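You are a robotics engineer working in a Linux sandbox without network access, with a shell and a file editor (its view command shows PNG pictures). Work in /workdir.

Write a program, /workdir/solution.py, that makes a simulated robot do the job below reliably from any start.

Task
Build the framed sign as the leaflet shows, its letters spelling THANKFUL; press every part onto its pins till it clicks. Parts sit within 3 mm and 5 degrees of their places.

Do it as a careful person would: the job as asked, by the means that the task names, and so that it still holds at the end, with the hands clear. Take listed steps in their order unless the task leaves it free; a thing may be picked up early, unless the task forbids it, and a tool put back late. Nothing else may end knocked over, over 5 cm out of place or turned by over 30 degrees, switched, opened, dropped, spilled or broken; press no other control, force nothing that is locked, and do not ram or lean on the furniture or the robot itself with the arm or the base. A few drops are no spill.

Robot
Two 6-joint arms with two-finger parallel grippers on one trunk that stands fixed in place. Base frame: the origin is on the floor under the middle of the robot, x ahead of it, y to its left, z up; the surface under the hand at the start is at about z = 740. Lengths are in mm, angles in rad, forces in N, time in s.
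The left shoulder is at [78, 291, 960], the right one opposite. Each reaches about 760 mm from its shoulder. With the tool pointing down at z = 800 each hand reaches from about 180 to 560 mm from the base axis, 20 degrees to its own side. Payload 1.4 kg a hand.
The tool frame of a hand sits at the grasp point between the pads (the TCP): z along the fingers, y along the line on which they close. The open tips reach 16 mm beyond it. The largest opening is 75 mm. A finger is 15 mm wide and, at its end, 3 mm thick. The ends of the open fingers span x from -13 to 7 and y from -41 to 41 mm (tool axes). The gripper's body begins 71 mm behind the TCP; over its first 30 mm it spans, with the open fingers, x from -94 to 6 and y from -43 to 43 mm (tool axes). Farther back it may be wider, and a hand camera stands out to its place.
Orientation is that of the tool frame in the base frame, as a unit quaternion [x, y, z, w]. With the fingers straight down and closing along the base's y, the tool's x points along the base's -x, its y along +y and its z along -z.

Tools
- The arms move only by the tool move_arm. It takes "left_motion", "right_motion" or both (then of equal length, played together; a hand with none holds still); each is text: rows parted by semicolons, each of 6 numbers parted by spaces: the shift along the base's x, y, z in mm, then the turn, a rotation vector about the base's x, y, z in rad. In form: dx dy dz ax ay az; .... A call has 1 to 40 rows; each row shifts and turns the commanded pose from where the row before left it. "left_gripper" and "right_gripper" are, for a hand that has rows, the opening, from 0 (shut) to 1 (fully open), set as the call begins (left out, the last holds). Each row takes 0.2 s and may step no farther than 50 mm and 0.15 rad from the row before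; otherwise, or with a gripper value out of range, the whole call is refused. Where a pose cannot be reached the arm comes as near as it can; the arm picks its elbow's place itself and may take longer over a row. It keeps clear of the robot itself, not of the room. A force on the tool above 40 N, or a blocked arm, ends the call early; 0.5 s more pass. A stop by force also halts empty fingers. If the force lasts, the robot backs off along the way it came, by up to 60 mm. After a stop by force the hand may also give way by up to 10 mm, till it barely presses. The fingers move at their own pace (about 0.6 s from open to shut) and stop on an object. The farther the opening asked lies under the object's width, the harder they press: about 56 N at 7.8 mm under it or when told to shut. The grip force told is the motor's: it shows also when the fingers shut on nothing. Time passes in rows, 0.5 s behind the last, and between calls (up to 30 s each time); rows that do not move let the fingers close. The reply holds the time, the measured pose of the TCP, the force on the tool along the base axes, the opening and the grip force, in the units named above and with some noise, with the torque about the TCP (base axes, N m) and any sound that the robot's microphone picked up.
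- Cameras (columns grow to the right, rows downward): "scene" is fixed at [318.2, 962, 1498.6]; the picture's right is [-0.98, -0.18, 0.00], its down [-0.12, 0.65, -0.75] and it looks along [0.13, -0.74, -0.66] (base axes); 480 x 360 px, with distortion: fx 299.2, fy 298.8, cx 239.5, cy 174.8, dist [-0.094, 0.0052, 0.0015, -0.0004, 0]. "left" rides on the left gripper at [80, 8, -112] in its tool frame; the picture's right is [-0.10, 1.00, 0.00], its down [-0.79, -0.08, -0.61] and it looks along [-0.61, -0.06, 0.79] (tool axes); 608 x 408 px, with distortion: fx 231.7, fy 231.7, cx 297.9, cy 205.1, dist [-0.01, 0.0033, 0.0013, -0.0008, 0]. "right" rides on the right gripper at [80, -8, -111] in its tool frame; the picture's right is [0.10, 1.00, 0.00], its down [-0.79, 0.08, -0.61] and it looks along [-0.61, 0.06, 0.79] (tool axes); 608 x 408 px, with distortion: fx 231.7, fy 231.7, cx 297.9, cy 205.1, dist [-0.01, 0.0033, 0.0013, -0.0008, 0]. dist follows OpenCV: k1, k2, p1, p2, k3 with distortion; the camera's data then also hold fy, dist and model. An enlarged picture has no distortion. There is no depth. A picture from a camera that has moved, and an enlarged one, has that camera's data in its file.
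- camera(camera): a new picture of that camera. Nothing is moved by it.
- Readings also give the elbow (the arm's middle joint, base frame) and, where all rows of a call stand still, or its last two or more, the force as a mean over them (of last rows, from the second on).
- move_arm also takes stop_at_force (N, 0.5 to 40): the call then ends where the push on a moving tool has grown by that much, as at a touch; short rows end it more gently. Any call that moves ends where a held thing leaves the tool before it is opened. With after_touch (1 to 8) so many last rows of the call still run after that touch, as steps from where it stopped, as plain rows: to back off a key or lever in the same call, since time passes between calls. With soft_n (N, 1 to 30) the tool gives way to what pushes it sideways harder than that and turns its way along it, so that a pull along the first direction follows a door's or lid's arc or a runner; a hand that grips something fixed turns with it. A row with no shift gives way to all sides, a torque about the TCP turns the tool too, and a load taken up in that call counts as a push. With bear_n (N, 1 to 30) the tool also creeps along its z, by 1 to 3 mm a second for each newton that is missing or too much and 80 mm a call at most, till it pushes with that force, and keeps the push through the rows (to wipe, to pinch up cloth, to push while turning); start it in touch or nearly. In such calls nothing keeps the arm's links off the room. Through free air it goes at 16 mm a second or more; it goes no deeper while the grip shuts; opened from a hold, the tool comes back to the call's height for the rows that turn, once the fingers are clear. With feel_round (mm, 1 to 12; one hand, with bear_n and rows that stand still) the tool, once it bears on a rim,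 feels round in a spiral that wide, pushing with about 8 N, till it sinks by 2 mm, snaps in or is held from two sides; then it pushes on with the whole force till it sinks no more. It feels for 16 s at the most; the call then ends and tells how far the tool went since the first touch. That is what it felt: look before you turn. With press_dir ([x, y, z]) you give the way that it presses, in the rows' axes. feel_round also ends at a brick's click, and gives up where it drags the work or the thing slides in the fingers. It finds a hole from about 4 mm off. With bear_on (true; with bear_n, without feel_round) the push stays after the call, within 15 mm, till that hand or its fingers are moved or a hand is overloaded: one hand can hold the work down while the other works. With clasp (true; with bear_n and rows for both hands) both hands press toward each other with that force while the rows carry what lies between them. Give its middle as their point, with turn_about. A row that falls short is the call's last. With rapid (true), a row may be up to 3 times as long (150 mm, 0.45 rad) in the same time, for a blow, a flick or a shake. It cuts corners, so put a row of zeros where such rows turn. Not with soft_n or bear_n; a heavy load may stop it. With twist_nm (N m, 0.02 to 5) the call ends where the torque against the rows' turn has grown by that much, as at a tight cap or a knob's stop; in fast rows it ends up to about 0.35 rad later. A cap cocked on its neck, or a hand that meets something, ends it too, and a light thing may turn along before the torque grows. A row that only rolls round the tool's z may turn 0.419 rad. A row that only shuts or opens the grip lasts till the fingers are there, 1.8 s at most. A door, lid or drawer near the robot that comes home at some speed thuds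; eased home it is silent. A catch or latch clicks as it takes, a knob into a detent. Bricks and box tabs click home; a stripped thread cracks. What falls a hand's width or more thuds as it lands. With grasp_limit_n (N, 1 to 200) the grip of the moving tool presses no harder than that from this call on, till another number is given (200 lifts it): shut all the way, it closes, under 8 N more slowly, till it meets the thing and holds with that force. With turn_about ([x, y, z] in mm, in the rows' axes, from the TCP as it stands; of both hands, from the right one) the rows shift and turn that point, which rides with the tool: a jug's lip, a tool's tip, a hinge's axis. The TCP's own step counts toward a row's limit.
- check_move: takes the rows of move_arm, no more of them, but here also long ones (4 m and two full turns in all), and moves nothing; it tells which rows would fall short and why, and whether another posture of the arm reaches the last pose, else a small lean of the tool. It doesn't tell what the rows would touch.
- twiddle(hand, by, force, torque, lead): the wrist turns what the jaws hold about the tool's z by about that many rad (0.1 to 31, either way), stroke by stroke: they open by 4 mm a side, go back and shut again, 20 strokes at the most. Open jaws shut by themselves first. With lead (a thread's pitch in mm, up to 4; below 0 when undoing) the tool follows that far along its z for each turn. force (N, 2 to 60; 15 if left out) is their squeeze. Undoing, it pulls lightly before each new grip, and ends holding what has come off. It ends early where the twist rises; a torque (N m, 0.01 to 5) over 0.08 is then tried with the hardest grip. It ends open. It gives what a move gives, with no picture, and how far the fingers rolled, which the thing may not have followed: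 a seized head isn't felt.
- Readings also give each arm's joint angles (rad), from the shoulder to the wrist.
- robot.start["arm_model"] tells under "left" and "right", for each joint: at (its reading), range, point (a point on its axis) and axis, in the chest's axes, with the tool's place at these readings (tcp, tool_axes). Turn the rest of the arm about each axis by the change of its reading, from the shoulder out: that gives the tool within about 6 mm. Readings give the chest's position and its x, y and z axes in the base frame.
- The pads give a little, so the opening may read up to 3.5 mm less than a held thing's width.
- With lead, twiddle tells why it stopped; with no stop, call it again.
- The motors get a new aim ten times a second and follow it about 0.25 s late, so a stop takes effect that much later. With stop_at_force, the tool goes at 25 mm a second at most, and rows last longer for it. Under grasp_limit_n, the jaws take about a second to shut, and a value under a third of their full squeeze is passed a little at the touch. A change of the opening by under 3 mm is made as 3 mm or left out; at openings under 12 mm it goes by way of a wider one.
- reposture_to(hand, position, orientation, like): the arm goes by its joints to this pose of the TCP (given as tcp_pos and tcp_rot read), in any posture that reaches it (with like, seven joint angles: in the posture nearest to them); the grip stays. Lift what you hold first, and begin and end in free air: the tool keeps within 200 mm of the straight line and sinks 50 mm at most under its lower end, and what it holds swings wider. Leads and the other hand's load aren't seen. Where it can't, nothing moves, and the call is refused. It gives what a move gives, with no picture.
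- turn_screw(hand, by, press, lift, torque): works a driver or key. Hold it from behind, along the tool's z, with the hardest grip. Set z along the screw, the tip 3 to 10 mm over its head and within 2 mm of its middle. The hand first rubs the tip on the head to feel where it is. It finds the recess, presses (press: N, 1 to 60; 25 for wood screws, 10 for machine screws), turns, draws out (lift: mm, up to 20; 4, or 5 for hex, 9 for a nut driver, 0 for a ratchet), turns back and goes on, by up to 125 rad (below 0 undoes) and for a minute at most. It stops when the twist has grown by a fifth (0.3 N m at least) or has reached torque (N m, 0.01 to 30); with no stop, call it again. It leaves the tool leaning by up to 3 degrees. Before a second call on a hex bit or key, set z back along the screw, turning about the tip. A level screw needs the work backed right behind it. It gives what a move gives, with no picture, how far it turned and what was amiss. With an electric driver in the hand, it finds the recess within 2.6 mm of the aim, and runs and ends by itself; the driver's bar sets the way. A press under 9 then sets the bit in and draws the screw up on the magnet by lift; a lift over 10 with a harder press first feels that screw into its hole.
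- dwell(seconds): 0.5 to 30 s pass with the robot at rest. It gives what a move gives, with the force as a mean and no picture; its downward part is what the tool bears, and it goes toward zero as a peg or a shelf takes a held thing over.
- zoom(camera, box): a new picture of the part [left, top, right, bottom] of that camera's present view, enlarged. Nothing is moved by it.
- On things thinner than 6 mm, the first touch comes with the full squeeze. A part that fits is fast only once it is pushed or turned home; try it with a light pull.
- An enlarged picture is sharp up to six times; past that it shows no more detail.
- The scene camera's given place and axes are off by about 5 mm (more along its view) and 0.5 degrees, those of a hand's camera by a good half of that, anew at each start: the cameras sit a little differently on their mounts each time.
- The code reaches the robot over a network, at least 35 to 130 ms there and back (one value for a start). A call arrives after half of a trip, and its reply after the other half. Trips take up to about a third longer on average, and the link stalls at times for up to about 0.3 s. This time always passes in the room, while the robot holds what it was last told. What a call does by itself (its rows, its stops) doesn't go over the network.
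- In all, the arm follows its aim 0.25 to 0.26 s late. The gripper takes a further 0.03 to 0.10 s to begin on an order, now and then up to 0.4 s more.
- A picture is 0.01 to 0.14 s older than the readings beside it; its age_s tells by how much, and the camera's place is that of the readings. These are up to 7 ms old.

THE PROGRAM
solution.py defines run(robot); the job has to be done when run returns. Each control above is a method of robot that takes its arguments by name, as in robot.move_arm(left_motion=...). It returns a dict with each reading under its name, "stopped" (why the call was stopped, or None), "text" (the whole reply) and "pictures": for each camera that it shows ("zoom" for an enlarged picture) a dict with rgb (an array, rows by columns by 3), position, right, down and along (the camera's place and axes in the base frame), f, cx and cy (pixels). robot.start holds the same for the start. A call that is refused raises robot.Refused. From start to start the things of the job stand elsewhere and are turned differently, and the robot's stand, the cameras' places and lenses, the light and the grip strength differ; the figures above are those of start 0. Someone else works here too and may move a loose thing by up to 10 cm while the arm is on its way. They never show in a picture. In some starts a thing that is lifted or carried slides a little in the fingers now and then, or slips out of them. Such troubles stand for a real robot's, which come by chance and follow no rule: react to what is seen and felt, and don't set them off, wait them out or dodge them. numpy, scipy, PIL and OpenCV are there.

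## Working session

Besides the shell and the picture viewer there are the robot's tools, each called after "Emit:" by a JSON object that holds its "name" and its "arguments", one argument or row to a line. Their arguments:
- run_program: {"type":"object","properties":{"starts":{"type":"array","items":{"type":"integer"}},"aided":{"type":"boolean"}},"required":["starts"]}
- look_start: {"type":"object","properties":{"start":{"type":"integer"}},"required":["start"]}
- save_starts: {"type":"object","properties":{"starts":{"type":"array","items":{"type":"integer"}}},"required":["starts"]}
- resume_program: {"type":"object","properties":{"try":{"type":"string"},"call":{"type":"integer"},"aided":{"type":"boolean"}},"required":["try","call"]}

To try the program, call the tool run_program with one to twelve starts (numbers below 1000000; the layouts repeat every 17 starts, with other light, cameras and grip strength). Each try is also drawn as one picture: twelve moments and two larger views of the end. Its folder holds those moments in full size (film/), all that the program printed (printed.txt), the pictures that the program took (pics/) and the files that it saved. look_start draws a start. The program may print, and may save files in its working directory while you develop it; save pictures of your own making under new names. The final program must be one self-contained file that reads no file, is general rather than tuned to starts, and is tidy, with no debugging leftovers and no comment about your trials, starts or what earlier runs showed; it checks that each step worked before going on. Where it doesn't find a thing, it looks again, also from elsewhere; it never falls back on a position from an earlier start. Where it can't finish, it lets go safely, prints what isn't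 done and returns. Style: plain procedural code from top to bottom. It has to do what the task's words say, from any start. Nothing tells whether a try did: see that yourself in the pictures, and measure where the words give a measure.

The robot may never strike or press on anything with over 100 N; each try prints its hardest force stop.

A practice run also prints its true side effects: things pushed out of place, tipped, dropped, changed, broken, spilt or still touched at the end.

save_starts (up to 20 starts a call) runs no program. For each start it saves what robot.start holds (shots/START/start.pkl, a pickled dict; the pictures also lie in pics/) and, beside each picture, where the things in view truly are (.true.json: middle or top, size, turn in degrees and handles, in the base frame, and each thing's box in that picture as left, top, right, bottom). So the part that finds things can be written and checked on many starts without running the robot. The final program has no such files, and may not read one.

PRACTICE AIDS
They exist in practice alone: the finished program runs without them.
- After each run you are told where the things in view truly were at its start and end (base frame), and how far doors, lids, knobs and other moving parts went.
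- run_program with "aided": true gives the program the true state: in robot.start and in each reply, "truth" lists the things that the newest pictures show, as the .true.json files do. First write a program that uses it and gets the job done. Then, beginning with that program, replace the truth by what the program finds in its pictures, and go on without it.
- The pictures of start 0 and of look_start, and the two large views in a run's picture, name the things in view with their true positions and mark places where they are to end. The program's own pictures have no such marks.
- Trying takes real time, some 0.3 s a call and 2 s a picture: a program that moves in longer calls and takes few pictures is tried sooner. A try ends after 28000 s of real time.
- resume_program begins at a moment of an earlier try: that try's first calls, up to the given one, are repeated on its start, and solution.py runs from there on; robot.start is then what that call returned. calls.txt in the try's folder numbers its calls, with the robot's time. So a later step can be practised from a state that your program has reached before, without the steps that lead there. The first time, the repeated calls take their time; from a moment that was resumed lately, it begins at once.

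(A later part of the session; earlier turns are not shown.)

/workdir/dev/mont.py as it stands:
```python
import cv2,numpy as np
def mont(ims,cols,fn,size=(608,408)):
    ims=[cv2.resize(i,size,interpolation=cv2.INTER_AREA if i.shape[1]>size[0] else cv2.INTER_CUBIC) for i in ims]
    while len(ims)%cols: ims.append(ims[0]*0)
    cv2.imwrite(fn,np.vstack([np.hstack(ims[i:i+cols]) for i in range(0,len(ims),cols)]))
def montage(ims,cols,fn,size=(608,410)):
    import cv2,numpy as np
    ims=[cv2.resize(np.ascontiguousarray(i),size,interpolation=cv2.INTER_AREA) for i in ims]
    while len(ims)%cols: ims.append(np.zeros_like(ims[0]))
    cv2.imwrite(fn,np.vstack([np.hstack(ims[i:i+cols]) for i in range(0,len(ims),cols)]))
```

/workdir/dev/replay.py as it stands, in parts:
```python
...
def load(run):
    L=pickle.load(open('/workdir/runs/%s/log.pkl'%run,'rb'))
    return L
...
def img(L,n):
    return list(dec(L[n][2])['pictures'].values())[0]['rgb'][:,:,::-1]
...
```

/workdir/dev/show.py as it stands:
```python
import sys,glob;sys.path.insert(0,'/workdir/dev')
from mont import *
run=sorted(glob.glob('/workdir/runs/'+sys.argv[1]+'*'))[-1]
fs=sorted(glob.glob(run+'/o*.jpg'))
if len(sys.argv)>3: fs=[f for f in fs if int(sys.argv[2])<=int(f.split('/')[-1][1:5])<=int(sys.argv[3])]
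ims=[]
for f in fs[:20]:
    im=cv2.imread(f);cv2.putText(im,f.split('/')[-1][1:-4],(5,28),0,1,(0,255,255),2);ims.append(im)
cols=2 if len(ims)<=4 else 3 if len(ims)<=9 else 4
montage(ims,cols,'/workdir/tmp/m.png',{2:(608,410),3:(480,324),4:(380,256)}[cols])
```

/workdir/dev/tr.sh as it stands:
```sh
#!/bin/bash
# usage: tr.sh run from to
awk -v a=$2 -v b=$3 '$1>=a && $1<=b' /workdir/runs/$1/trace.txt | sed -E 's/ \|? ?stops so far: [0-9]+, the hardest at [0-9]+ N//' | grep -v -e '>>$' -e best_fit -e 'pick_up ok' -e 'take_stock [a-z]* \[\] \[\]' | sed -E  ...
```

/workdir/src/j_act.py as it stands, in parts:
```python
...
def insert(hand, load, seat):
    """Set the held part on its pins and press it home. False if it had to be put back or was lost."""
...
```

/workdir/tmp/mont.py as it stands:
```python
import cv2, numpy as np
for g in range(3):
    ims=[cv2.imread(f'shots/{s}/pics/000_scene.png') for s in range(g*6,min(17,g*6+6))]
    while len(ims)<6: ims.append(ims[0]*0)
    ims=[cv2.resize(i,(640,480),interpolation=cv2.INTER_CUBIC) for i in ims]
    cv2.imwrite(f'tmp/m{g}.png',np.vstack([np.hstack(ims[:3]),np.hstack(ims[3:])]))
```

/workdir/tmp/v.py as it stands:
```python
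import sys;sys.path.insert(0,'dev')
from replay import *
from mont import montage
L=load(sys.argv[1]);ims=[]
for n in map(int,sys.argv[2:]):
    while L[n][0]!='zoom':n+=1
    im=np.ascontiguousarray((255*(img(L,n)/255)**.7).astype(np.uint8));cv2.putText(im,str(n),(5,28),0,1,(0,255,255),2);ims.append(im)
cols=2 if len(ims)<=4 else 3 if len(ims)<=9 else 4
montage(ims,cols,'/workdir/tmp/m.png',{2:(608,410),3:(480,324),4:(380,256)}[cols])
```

```bash
cd /workdir && dev/tr.sh 023_start14 876 896 full | grep push | cut -c1-150; cat > tmp/d.py <<'E'
import sys,glob;sys.path.insert(0,'dev')
from replay import *
L=load('023_start14')
for n in (874,875,876,877,881,889,890,891,893):
    r=L[n][2];print(n,np.round(r['right_joint angles'],2).tolist(),r['right_tcp_pos'],r['right_force'],L[n][1]['right_motion'][-60:])
E
python tmp/d.py; python tmp/v.py 023_start14 869 870; cp tmp/m.png tmp/m1.png; ls runs/023_start14/film
```

```text
876 push 4 [-2.48 -0.77 2.31 | 0.00 0.01 -0.21] [ 2.2 2.3 -1.7]
877 push 9 [-3.54 0.01 2.39 | 0.10 -0.58 -0.28] [ 2.9 3.5 -2. ]
878 push 13 [-4.31 0.17 1.86 | 0.31 -0.92 -0.49] [ 1.7 4.3 -1.2]
879 push 17 [-4.68 1.05 1.15 | 0.55 -1.52 -0.45] [1.1 4.7 5.3]
880 push 21 [-4.80 1.46 -0.34 | 0.54 -2.02 -0.38] [ 2.7 4.6 10.1]
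881 push 25 [-5.28 2.40 -1.07 | 0.46 -2.62 -0.40] [ 1.9 4.4 16.1]
891 push 4 [10.85 5.31 9.81 | 0.41 0.36 -0.28] [ 1.7 1. -2.1]
892 push 9 [2.58 12.85 8.57 | 1.77 1.84 -0.58] [ 0.9 -0.1 -1.2]
893 push 13 [-7.90 22.06 5.28 | 3.48 3.78 -0.99] [ 0.8 0.9 -0.5]
894 push 17 [-12.89 26.15 3.07 | 4.21 4.50 -1.01] [2. 1.6 3. ]
895 push 21 [-14.69 27.07 2.48 | 4.28 4.07 -0.92] [ 1.4 2.8 10.7]
896 push 25 [-15.06 27.56 2.30 | 4.13 3.07 -0.96] [ 2. 2.7 16.6]
874 [0.4, 0.47, 0.0, 2.04, 0.45, 1.2, -1.13] [383.3, -139.3, 792.3] [0.0, -0.4, 0.5] 000 0.00000;0.00000 0.00000 -2.50000 0.00000 0.00000 0.00000
875 [0.4, 0.49, 0.0, 2.05, 0.41, 1.2, -1.13] [382.8, -139.2, 782.1] [0.1, -1.7, 4.2] 000 0.00000;0.00000 0.00000 -1.25000 0.00000 0.00000 0.00000
876 [0.39, 0.49, 0.0, 2.05, 0.42, 1.2, -1.13] [383.7, -141.7, 783.7] [2.2, 2.3, -1.7] -0.00042;-0.35802 -1.01865 0.56362 -0.00287 0.00192 -0.00021
877 [0.38, 0.48, 0.0, 2.06, 0.41, 1.19, -1.13] [382.9, -143.0, 783.5] [2.9, 3.5, -2.0] 0.00254;-0.58069 -0.97395 -0.26212 -0.00283 0.00259 -0.00127
881 [0.36, 0.48, 0.0, 2.08, 0.38, 1.15, -1.15] [380.5, -145.5, 779.1] [1.9, 4.4, 16.1] 0.00016;-0.67529 -0.60018 -0.66756 -0.00124 0.00199 -0.00008
889 [0.44, 0.47, 0.0, 2.03, 0.43, 1.21, -1.08] [380.9, -123.8, 793.0] [0.3, -0.9, 0.5] 000 0.00000;0.00000 0.00000 -2.50000 0.00000 0.00000 0.00000
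890 [0.44, 0.48, 0.0, 2.03, 0.43, 1.21, -1.08] [381.0, -123.8, 790.1] [-0.3, -0.1, 4.3] 000 0.00000;0.00000 0.00000 -2.00000 0.00000 0.00000 0.00000
891 [0.44, 0.47, 0.0, 2.04, 0.44, 1.21, -1.08] [377.9, -128.0, 791.5] [1.7, 1.0, -2.1] -0.00140;-0.45164 -0.85928 0.80870 -0.00245 0.00214 -0.00070
893 [0.42, 0.46, 0.0, 2.05, 0.51, 1.24, -1.08] [361.7, -145.4, 788.0] [0.8, 0.9, -0.5] 0.00078;-0.88528 -0.92536 -0.24606 -0.00333 0.00289 -0.00039
00_0s.png
01_40s.png
02_81s.png
03_141s.png
04_220s.png
05_307s.png
06_429s.png
07_587s.png
08_769s.png
09_949s.png
10_1111s.png
11_1250s.png
```

View /workdir/tmp/m1.png

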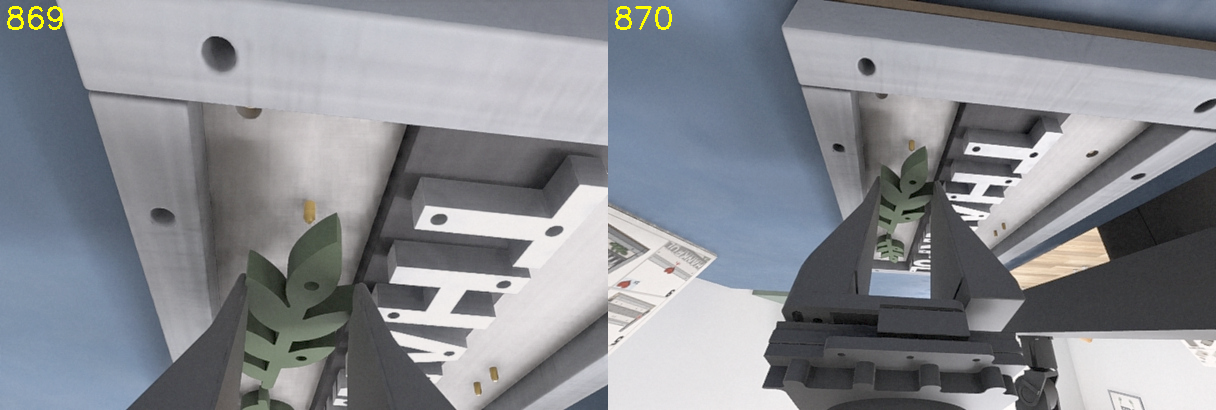

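```bash
cd /workdir && cat > dev/ins.py <<'E'
import sys,glob,re,collections
A=collections.defaultdict(list)
for f in sorted(glob.glob('/workdir/runs/%s*/trace.txt'%sys.argv[1])):
    tries=0;last=None;tip=0;pop=0
    for l in open(f):
        w=l.split()
        if len(w)<3:continue
        if w[2]=='==':tries=0;tip=0;pop=0;last=None
        if w[2]=='line_up':tries+=1
        if w[2]=='push':last=w[3]
        if 'heard: pop' in l:pop=1
        if w[2]=='press_with_fingertips':tip=1
        if w[2]=='insert':
            k=' '.join(w[3:]);A[k.rstrip('!?')].append('%d/%s%s%s%s'%(tries,last,'f'*tip,'P'*pop,k[-1] if k[-1] in '!?' else ''))
for k,v in A.items():print('%-13s'%k,' '.join(v))
E
python dev/ins.py 023
```

```text
TOP PLANK     1/17 1/17 1/17 1/17 1/13 1/17
BOTTOM PLANK  1/17 1/17 1/17 1/17 1/25 1/17
WORD PLANK    2/21f 6/21 1/17 1/17 1/21 2/17f
LONG RAIL     1/13 0/None! 1/17 1/17 2/17 1/17 4/17 0/None! 0/None! 0/None! 0/None! 6/4! 1/17 1/17 1/17 1/17 1/17
SHORT RAIL    1/13 1/13 1/17 1/17 1/13 2/25 2/17 1/25 1/13 1/13
N             1/17 1/17 1/13 1/17 1/13
H             1/13 1/17 1/13 1/17 1/13
A             1/17 1/17 1/13 1/17 1/17
T             1/21 1/17 1/13 1/17 1/13
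U             1/17 1/17 1/17 1/21 1/17
K             1/21 1/13 2/17 1/17 1/17
F             1/17 1/13 1/17 1/17 2/17
L             1/21 1/17 1/17 1/17 1/21
RIGHT SPRIG   1/17 1/17 1/21 2/21f 1/17
LEFT SPRIG    5/25f? 1/13 1/9 1/17 1/13
HEART         1/21 1/13 1/25P 1/13 1/17
```

```bash
cd /workdir && python dev/show.py 023_start7 360 580
```

```text
(no output)
```

View /workdir/tmp/m.png

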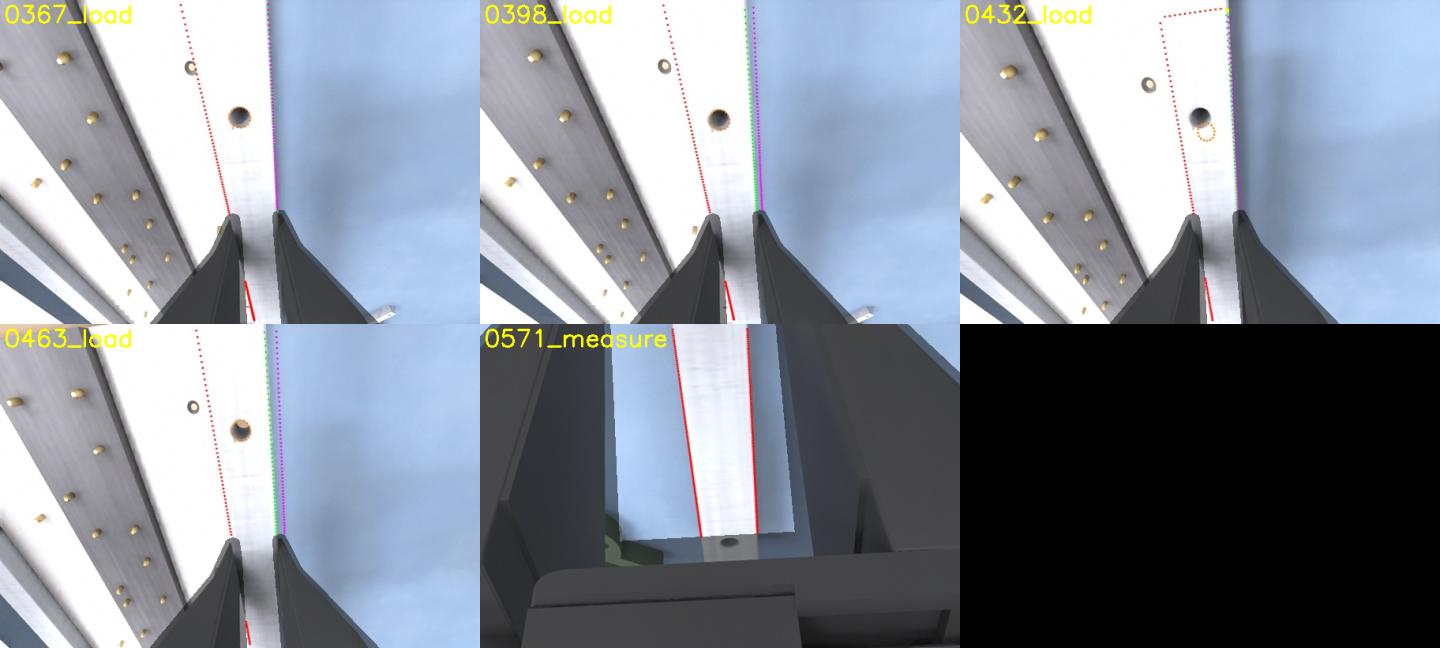

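```bash
cd /workdir && dev/tr.sh 023_start8 640 668 | grep -v push | cut -c1-150 | tail -12; dev/tr.sh 023_start8 875 892 | cut -c1-150; grep -h "take_stock" runs/023_start{0,5,7,9,14}/trace.txt | awk '$1>140' | grep -v "\[\] " | grep -v "long rail" | cut -c1-140 | head -20
```

```text
641 m_load (337.9 -86.9 790.0 -87.2d) s0.92 m0.94 n350 mk 64 [0.13 -0.30 0.24 | -0.09 0.12 0.05] gap 42.9
641 m_board (336.9 -30.5 740.2 -87.3d) s0.90 m0.90 n863 mk 323 [0.64 -0.77 -0.26 | -0.03 0.05 -0.04] rel [-0.27 -1.49 21.64 | -0.27 -0.23 0.13]
643 line_up [0.01 0.34 0.32 | 0.09 -0.06 -0.20]
648 >> heard: snap
651 insert F
651 == PICK right U (239.2 -312.3 740.0 21.4d) (-5.6 0.0 19.7 180.0d) tilt 0.20
654 measure U (235.2 -312.1 740.1 21.0d) s1.00 m1.00 n317 mk 32 [-4.03 0.22 0.07 | -0.14 0.48 -0.43]
656 measure U (235.4 -311.9 739.8 20.9d) s0.99 m0.94 n385 mk 32 [0.17 0.17 -0.27 | 0.02 0.03 -0.03]
661 grab U False gap 58.1 of 44.0 
661 pick_up nopick:U
664 == PICK right U (270.0 -270.3 740.0 160.2d) (-6.0 -0.0 19.2 -0.0d) tilt 0.00
667 measure U (274.4 -270.8 739.5 160.4d) s1.00 m1.00 n311 mk 32 [4.44 -0.50 -0.47 | 0.15 0.21 0.20]
877 measure heart (750.2 -357.8 739.3 66.1d) s0.94 m1.00 n231 mk 32 [6.02 -2.16 -0.75 | 0.03 0.03 -0.25]
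879 measure heart (757.1 -359.0 743.5 66.0d) s0.94 m1.00 n264 mk 32 [6.92 -1.20 4.20 | -0.01 -0.62 -0.08]
881 >> | stopped in row 2 (right hand): the force on the tool passed its limit at 40 N (the readings are from after the stop); the commanded pose is n
882 >> | stopped in row 1 (right hand): the force on the tool passed its limit at 47 N (the readings are from after the stop); the commanded pose is n
883 >> | stopped in row 2 (right hand): the force on the tool passed its limit at 40 N (the readings are from after the stop); the commanded pose is n
885 grab heart False gap 56.2 of 42.2 
885 pick_up nopick:heart
890 take_stock right ['heart'] [[654, -348, 1632, 0], [740, -302, 224030, 1]]
150 t179 take_stock left ['left sprig'] []
160 t189 take_stock right ['left sprig'] []
668 t841 take_stock right ['A'] [[189, -81, 1376, 0]]
672 t846 take_stock right ['A'] [[167, -85, 3274, 1]]
```

```bash
cd /workdir && cat > tmp/d.py <<'E'
import sys,glob;sys.path.insert(0,'dev')
from replay import *
L=load('023_start8')
for n in range(652,662):
    r=L[n][2]
    if 'right_tcp_pos' in r and L[n][0]!='zoom':print(n,r['t'],np.round(r['right_joint angles'],2).tolist(),r['right_tcp_pos'],r['right_force'],np.array([[float(v) for v in x.split()] for x in L[n][1]['right_motion'].split(';')]).sum(0)[:3].round(1))
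E
python tmp/d.py; grep -l "150 t179 take_stock left" runs/023*/trace.txt; dev/tr.sh 023_start7 662 690 | cut -c1-150; python tmp/v.py 023_start8 653 656 663
```

```text
652 860.4 [0.04, 0.2, 0.0, 2.42, 0.63, 1.6, -0.31] [240.4, -310.7, 802.1] [0.0, -0.2, 0.6] [ -96.6 -250.8  -28.2]
655 862.0 [0.03, 0.28, 0.0, 2.47, 0.51, 1.59, -0.3] [233.9, -311.1, 777.5] [0.1, -0.2, 0.5] [ -5.6   0.3 -25.4]
657 863.5 [0.04, 0.35, 0.0, 2.48, 0.43, 1.59, -0.3] [235.1, -310.6, 760.6] [0.0, -0.9, 1.6] [  1.1   1.  -16.1]
658 864.5 [0.04, 0.37, 0.0, 2.47, 0.42, 1.59, -0.3] [235.0, -310.1, 756.2] [1.0, -0.5, 1.0] [-0.1  0.5 -5.2]
659 866.2 [0.04, 0.38, 0.0, 2.47, 0.42, 1.59, -0.3] [235.4, -309.6, 755.4] [-0.7, -0.4, 0.8] [0. 0. 0.]
660 867.8 [0.04, 0.38, 0.0, 2.47, 0.42, 1.59, -0.3] [235.4, -309.0, 755.5] [0.3, 0.6, -0.5] [0. 0. 0.]
661 869.4 [0.04, 0.23, 0.0, 2.44, 0.59, 1.59, -0.3] [235.3, -309.3, 792.3] [-0.3, 0.4, -1.4] [ 0.  0. 38.]
runs/023_start5/trace.txt
662 grab F gap 31.8 of 33.0 [0.74 0.33 0.53 | -0.05 -0.30 0.23]
664 >> stopped in row 9 (right hand): the held thing left the tool; the commanded pose is now the measured one
665 put_down c:F! (365.4 -424.9 740.0 132.5d) None
668 take_stock right ['A'] [[189, -81, 1376, 0]]
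672 take_stock right ['A'] [[167, -85, 3274, 1]]
676 == RAKE right short rail (744.7 -318.5 740.0 81.9d) tilt 0.90 (-11.1 -18.0 29.5 -10.6d) [-163.79 55.7 0. ]
681 measure short rail (746.5 -319.3 738.1 81.7d) s0.99 m0.90 n417 mk 20 [1.77 -0.73 -1.91 | -0.07 -0.27 -0.20]
689 measure short rail (606.5 -263.8 739.9 68.5d) s0.53 m0.14 n387 mk 16 [3.49 8.20 -0.07 | -1.35 -1.26 -13.17]
689 rake r:short rail (603.9 -269.2 739.7 69.9d)
689 == PICK right short rail (603.9 -269.2 740.0 69.9d) (-31.4 0.0 36.1 -0.0d) tilt 0.20
```

View /workdir/tmp/m.png

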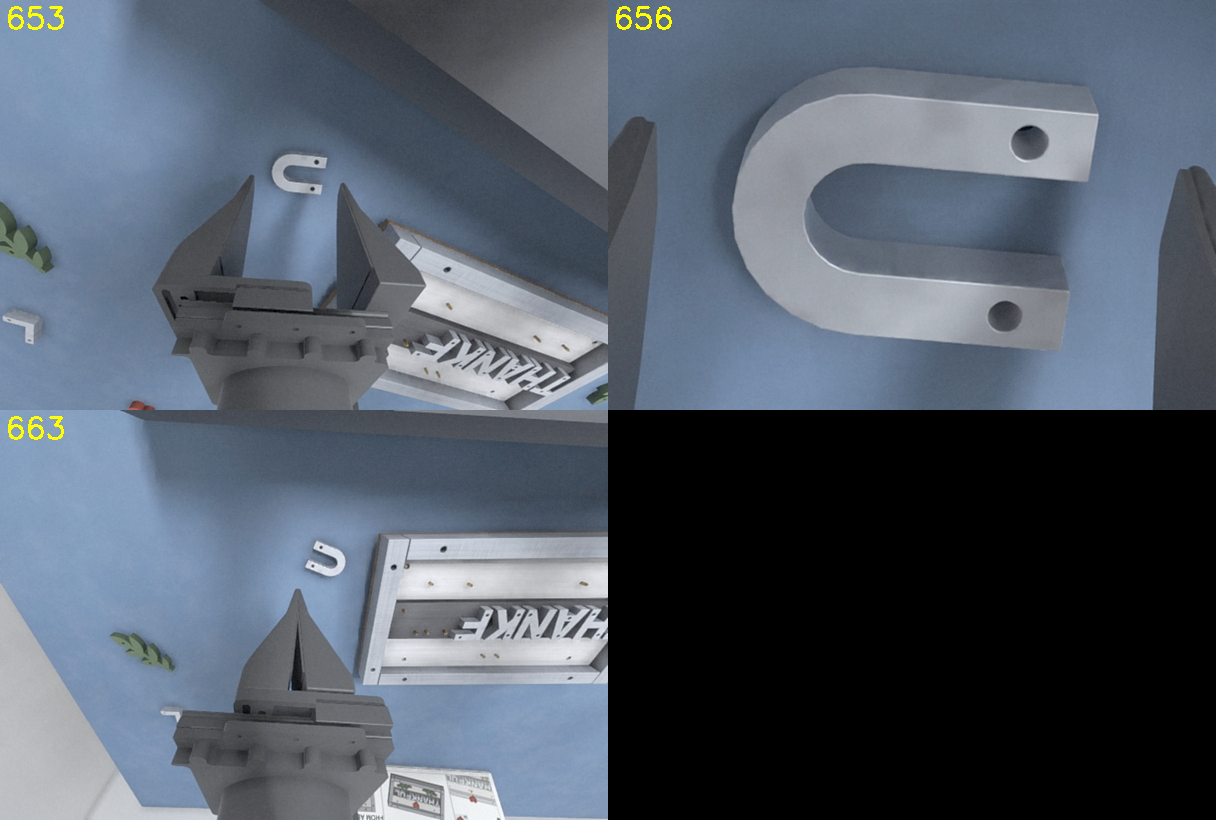

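```bash
cd /workdir && cat > tmp/d.py <<'E'
import sys,glob;sys.path.insert(0,'dev')
from replay import *
L=load('023_start8')
for n in range(657,662):
    r=L[n][2];print(n,r['right_finger_gap'],r['right_finger_force'],r['right_torque'],L[n][1].get('right_gripper'))
E
python tmp/d.py; grep -h " grab U \| grab A \| grab heart\| grab K \| grab .* sprig" runs/02*/trace.txt | cut -d' ' -f4-14 | sort | cut -c1-70; dev/tr.sh 023_start5 140 175 | cut -c1-150; grep -h "PICK.* U " runs/023*/trace.txt
```

```text
657 58.1 0.0 [0.0, 0.03, 0.02] None
658 58.1 0.0 [0.0, 0.04, 0.02] None
659 0.0 43.5 [0.01, 0.01, 0.02] 0.0
660 58.1 0.1 [0.01, 0.0, 0.0] 0.7733333333333333
661 58.1 0.0 [-0.01, -0.01, 0.03] None
A True gap 42.9 of 44.0 [-0.16 0.66 0.21 | 0.20
A True gap 42.9 of 44.0 [-0.61 -0.69 0.33 | 0.12
A True gap 42.9 of 44.0 [-0.72 -0.32 -0.36 | 0.29
A True gap 42.9 of 44.0 [0.11 -0.46 -0.93 | -0.30
A True gap 42.9 of 44.0 [0.52 0.05 0.02 | -0.07
A True gap 42.9 of 44.0 [0.54 0.63 0.02 | -0.28
A True gap 42.9 of 44.0 [0.64 0.93 -0.17 | -0.33
A True gap 42.9 of 44.0 [0.88 0.12 -1.24 | -0.02
A True gap 43.0 of 44.0 [0.25 0.08 -0.49 | -0.13
K True gap 31.1 of 32.4 [-0.16 1.02 0.17 | 0.01
K True gap 31.2 of 32.4 [-0.42 -1.20 0.13 | -0.37
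K True gap 31.2 of 32.4 [0.41 -0.59 0.42 | -0.13
K True gap 31.4 of 32.4 [-0.02 0.56 -0.56 | -0.33
K True gap 31.4 of 32.4 [-0.39 0.65 -0.10 | 0.37
K True gap 42.9 of 44.0 [-0.44 -1.50 -0.83 | -0.37
K True gap 42.9 of 44.0 [-0.56 -0.73 -0.45 | -0.19
K True gap 43.0 of 44.0 [-0.04 0.68 -1.31 | 0.03
K True gap 43.0 of 44.0 [0.03 -0.10 -1.04 | 0.06
K True gap 43.0 of 44.0 [0.67 -1.06 0.07 | -0.13
K True gap 43.3 of 44.0 [0.45 -0.00 0.29 | 0.04
K True gap 43.3 of 44.0 [1.65 0.34 -0.58 | 0.08
U False gap 58.1 of 44.0 
U True gap 31.4 of 33.0 [0.53 0.30 -0.66 | 0.17
U True gap 31.4 of 33.0 [0.93 -0.56 0.50 | 0.20
U True gap 31.5 of 33.0 [-0.47 0.48 -0.69 | -0.01
U True gap 42.5 of 44.0 [-0.79 -0.82 -0.43 | 0.21
U True gap 42.5 of 44.0 [0.36 0.45 -0.37 | 0.07
U True gap 42.6 of 44.0 [0.04 0.96 -0.50 | 0.27
U True gap 42.8 of 44.0 [0.35 0.23 -0.60 | 0.08
U True gap 42.9 of 44.0 [1.74 -0.74 -0.29 | -0.10
heart False gap 56.2 of 42.2 
heart True gap 40.0 of 42.2 [-1.05 1.34 -4.21 | -0.37
heart True gap 40.3 of 42.2 [0.12 0.11 -0.40 | -0.09
heart True gap 40.3 of 42.2 [0.29 -0.19 0.38 | -0.19
heart True gap 40.5 of 42.2 [-0.09 -0.54 -0.20 | -0.10
heart True gap 40.6 of 42.2 [1.09 -1.65 -1.12 | -0.40
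heart True gap 40.6 of 42.2 [1.16 0.11 0.58 | 0.26
left sprig True gap 32.6 of 34.2 [0.01 -0.40 -0.30 |
left sprig True gap 32.6 of 34.2 [0.15 0.81 -0.27 |
left sprig True gap 32.6 of 34.2 [0.47 0.05 0.18 |
left sprig True gap 32.7 of 34.2 [0.29 0.87 -0.49 |
left sprig True gap 32.8 of 34.2 [0.68 -0.59 -0.04 |
left sprig True gap 33.1 of 37.7 [-0.12 -0.69 0.50 |
left sprig True gap 34.5 of 37.7 [-0.57 -0.54 -0.57 |
left sprig True gap 35.2 of 37.7 [-0.08 -0.09 -0.95 |
left sprig True gap 35.4 of 37.7 [0.44 0.45 0.04 |
left sprig True gap 35.5 of 37.7 [-0.12 0.76 -0.73 |
left sprig True gap 35.9 of 37.7 [-0.38 0.40 -0.96 |
left sprig True gap 36.2 of 37.7 [0.17 -0.39 -0.08 |
right sprig True gap 32.5 of 34.2 [-0.60 -0.22 -0.89 |
right sprig True gap 32.6 of 34.2 [-0.18 -0.40 0.24 |
right sprig True gap 32.6 of 34.2 [0.28 -0.01 -0.77 |
right sprig True gap 32.7 of 34.2 [0.70 -0.17 -1.41 |
right sprig True gap 32.8 of 34.2 [-0.04 -0.85 0.72 |
143 m_load (375.3 246.6 773.7 74.6d) s0.96 m0.98 n269 mk 43 [-0.73 -5.76 -2.10 | 0.15 0.05 -20.36] gap 32.8
148 put_down c:left sprig (375.4 253.5 740.0 94.7d) (375.0 253.6 740.0 94.6d)
148 == SLIDE ['(-121.0 -94.0 28.7 180.0d) t0.0', '(120.5 -94.9 28.7 -60.0d) t0.0'] (497.4 -0.8 740.0 -89.8d) (333.0 -35.0 740.0 -90.0d)
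150 take_stock left ['left sprig'] []
152 measure board (497.5 -2.0 737.3 -89.9d) s0.96 m0.81 n466 mk 88 [0.13 -1.22 -2.70 | 0.21 0.26 -0.10]
155 measure board (498.2 -2.4 736.5 -89.9d) s0.96 m0.81 n443 mk 90 [0.69 -0.36 -0.84 | -0.01 0.03 0.02]
158 grab board gap 5.1 of 6.0 [0.36 0.15 0.50 | 0.05 -0.02 -0.06]
160 take_stock right ['left sprig'] []
162 measure board (499.5 -1.5 736.4 -90.0d) s0.78 m0.38 n514 mk 96 [1.32 0.87 -0.09 | -0.68 -2.45 -0.05]
165 measure board (496.4 -1.2 739.4 -89.8d) s0.75 m0.62 n562 mk 88 [-0.84 0.15 0.54 | 0.22 0.16 0.07]
168 grab board gap 5.5 of 6.0 [-0.78 -0.63 -0.47 | -0.11 0.01 0.01]
175 measure board (336.5 -29.8 741.2 -88.3d) s0.84 m0.78 n522 mk 84 [0.35 5.36 1.19 | 0.06 0.13 1.88]
175 slide_board slide (333.0 -35.0 740.0 -90.0d) (336.5 -29.8 741.2 -88.3d)
177 t209 == PICK right U (346.2 -190.2 740.0 167.2d) (0.0 4.0 19.2 90.0d) tilt 0.00
652 t811 == PICK right U (386.1 -369.1 740.0 16.4d) (-9.4 0.0 20.1 180.0d) tilt 0.20
559 t712 == PICK right U (311.0 -394.2 740.0 147.9d) (-4.6 -0.0 20.1 -0.0d) tilt 0.20
892 t1159 == PICK right U (397.8 -361.7 740.0 -49.7d) (-5.6 0.0 19.7 180.0d) tilt 0.20
651 t857 == PICK right U (239.2 -312.3 740.0 21.4d) (-5.6 0.0 19.7 180.0d) tilt 0.20
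664 t872 == PICK right U (270.0 -270.3 740.0 160.2d) (-6.0 -0.0 19.2 -0.0d) tilt 0.00
506 t625 == PICK right U (407.9 -288.8 740.0 -100.4d) (-4.6 -0.0 20.1 -0.0d) tilt 0.20
```

```bash
cd /workdir && cat > tmp/d.py <<'E'
import sys,glob;sys.path.insert(0,'dev')
from replay import *
L=load('023_start7');im=img(L,366)
print(im[150,215:300:4].tolist());print(im[60,215:300:4,1].tolist());print(im[250,255:300:3,1].tolist())
for r in ('023_start5','023_start0','023_start8','023_start9','023_start14','023_start7'):
    L=load(r);v=[(img(L,n).min(2)>247).mean() for n in range(300,550) if L[n][0]=='zoom'];print(r,np.round(np.percentile(v,[50,90,100]),3))
E
python tmp/d.py
```

```text
[[255, 255, 255], [254, 254, 254], [255, 255, 255], [255, 255, 255], [255, 255, 255], [255, 255, 255], [255, 255, 255], [255, 255, 255], [255, 255, 255], [254, 254, 254], [255, 255, 255], [254, 254, 254], [255, 255, 255], [255, 255, 255], [255, 255, 255], [254, 254, 254], [255, 255, 255], [255, 255, 255], [252, 249, 245], [139, 127, 125], [93, 86, 83], [67, 62, 59]]
[255, 255, 255, 255, 254, 255, 254, 255, 255, 255, 255, 254, 255, 255, 254, 254, 255, 255, 255, 255, 254, 255]
[255, 255, 255, 255, 255, 255, 255, 255, 255, 255, 254, 254, 251, 244, 235]
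023_start5 [0.   0.01 0.07]
023_start0 [0. 0. 0.]
023_start8 [0.   0.   0.01]
023_start9 [0.   0.   0.01]
023_start14 [0.   0.   0.05]
023_start7 [0.1  0.25 0.27]
```

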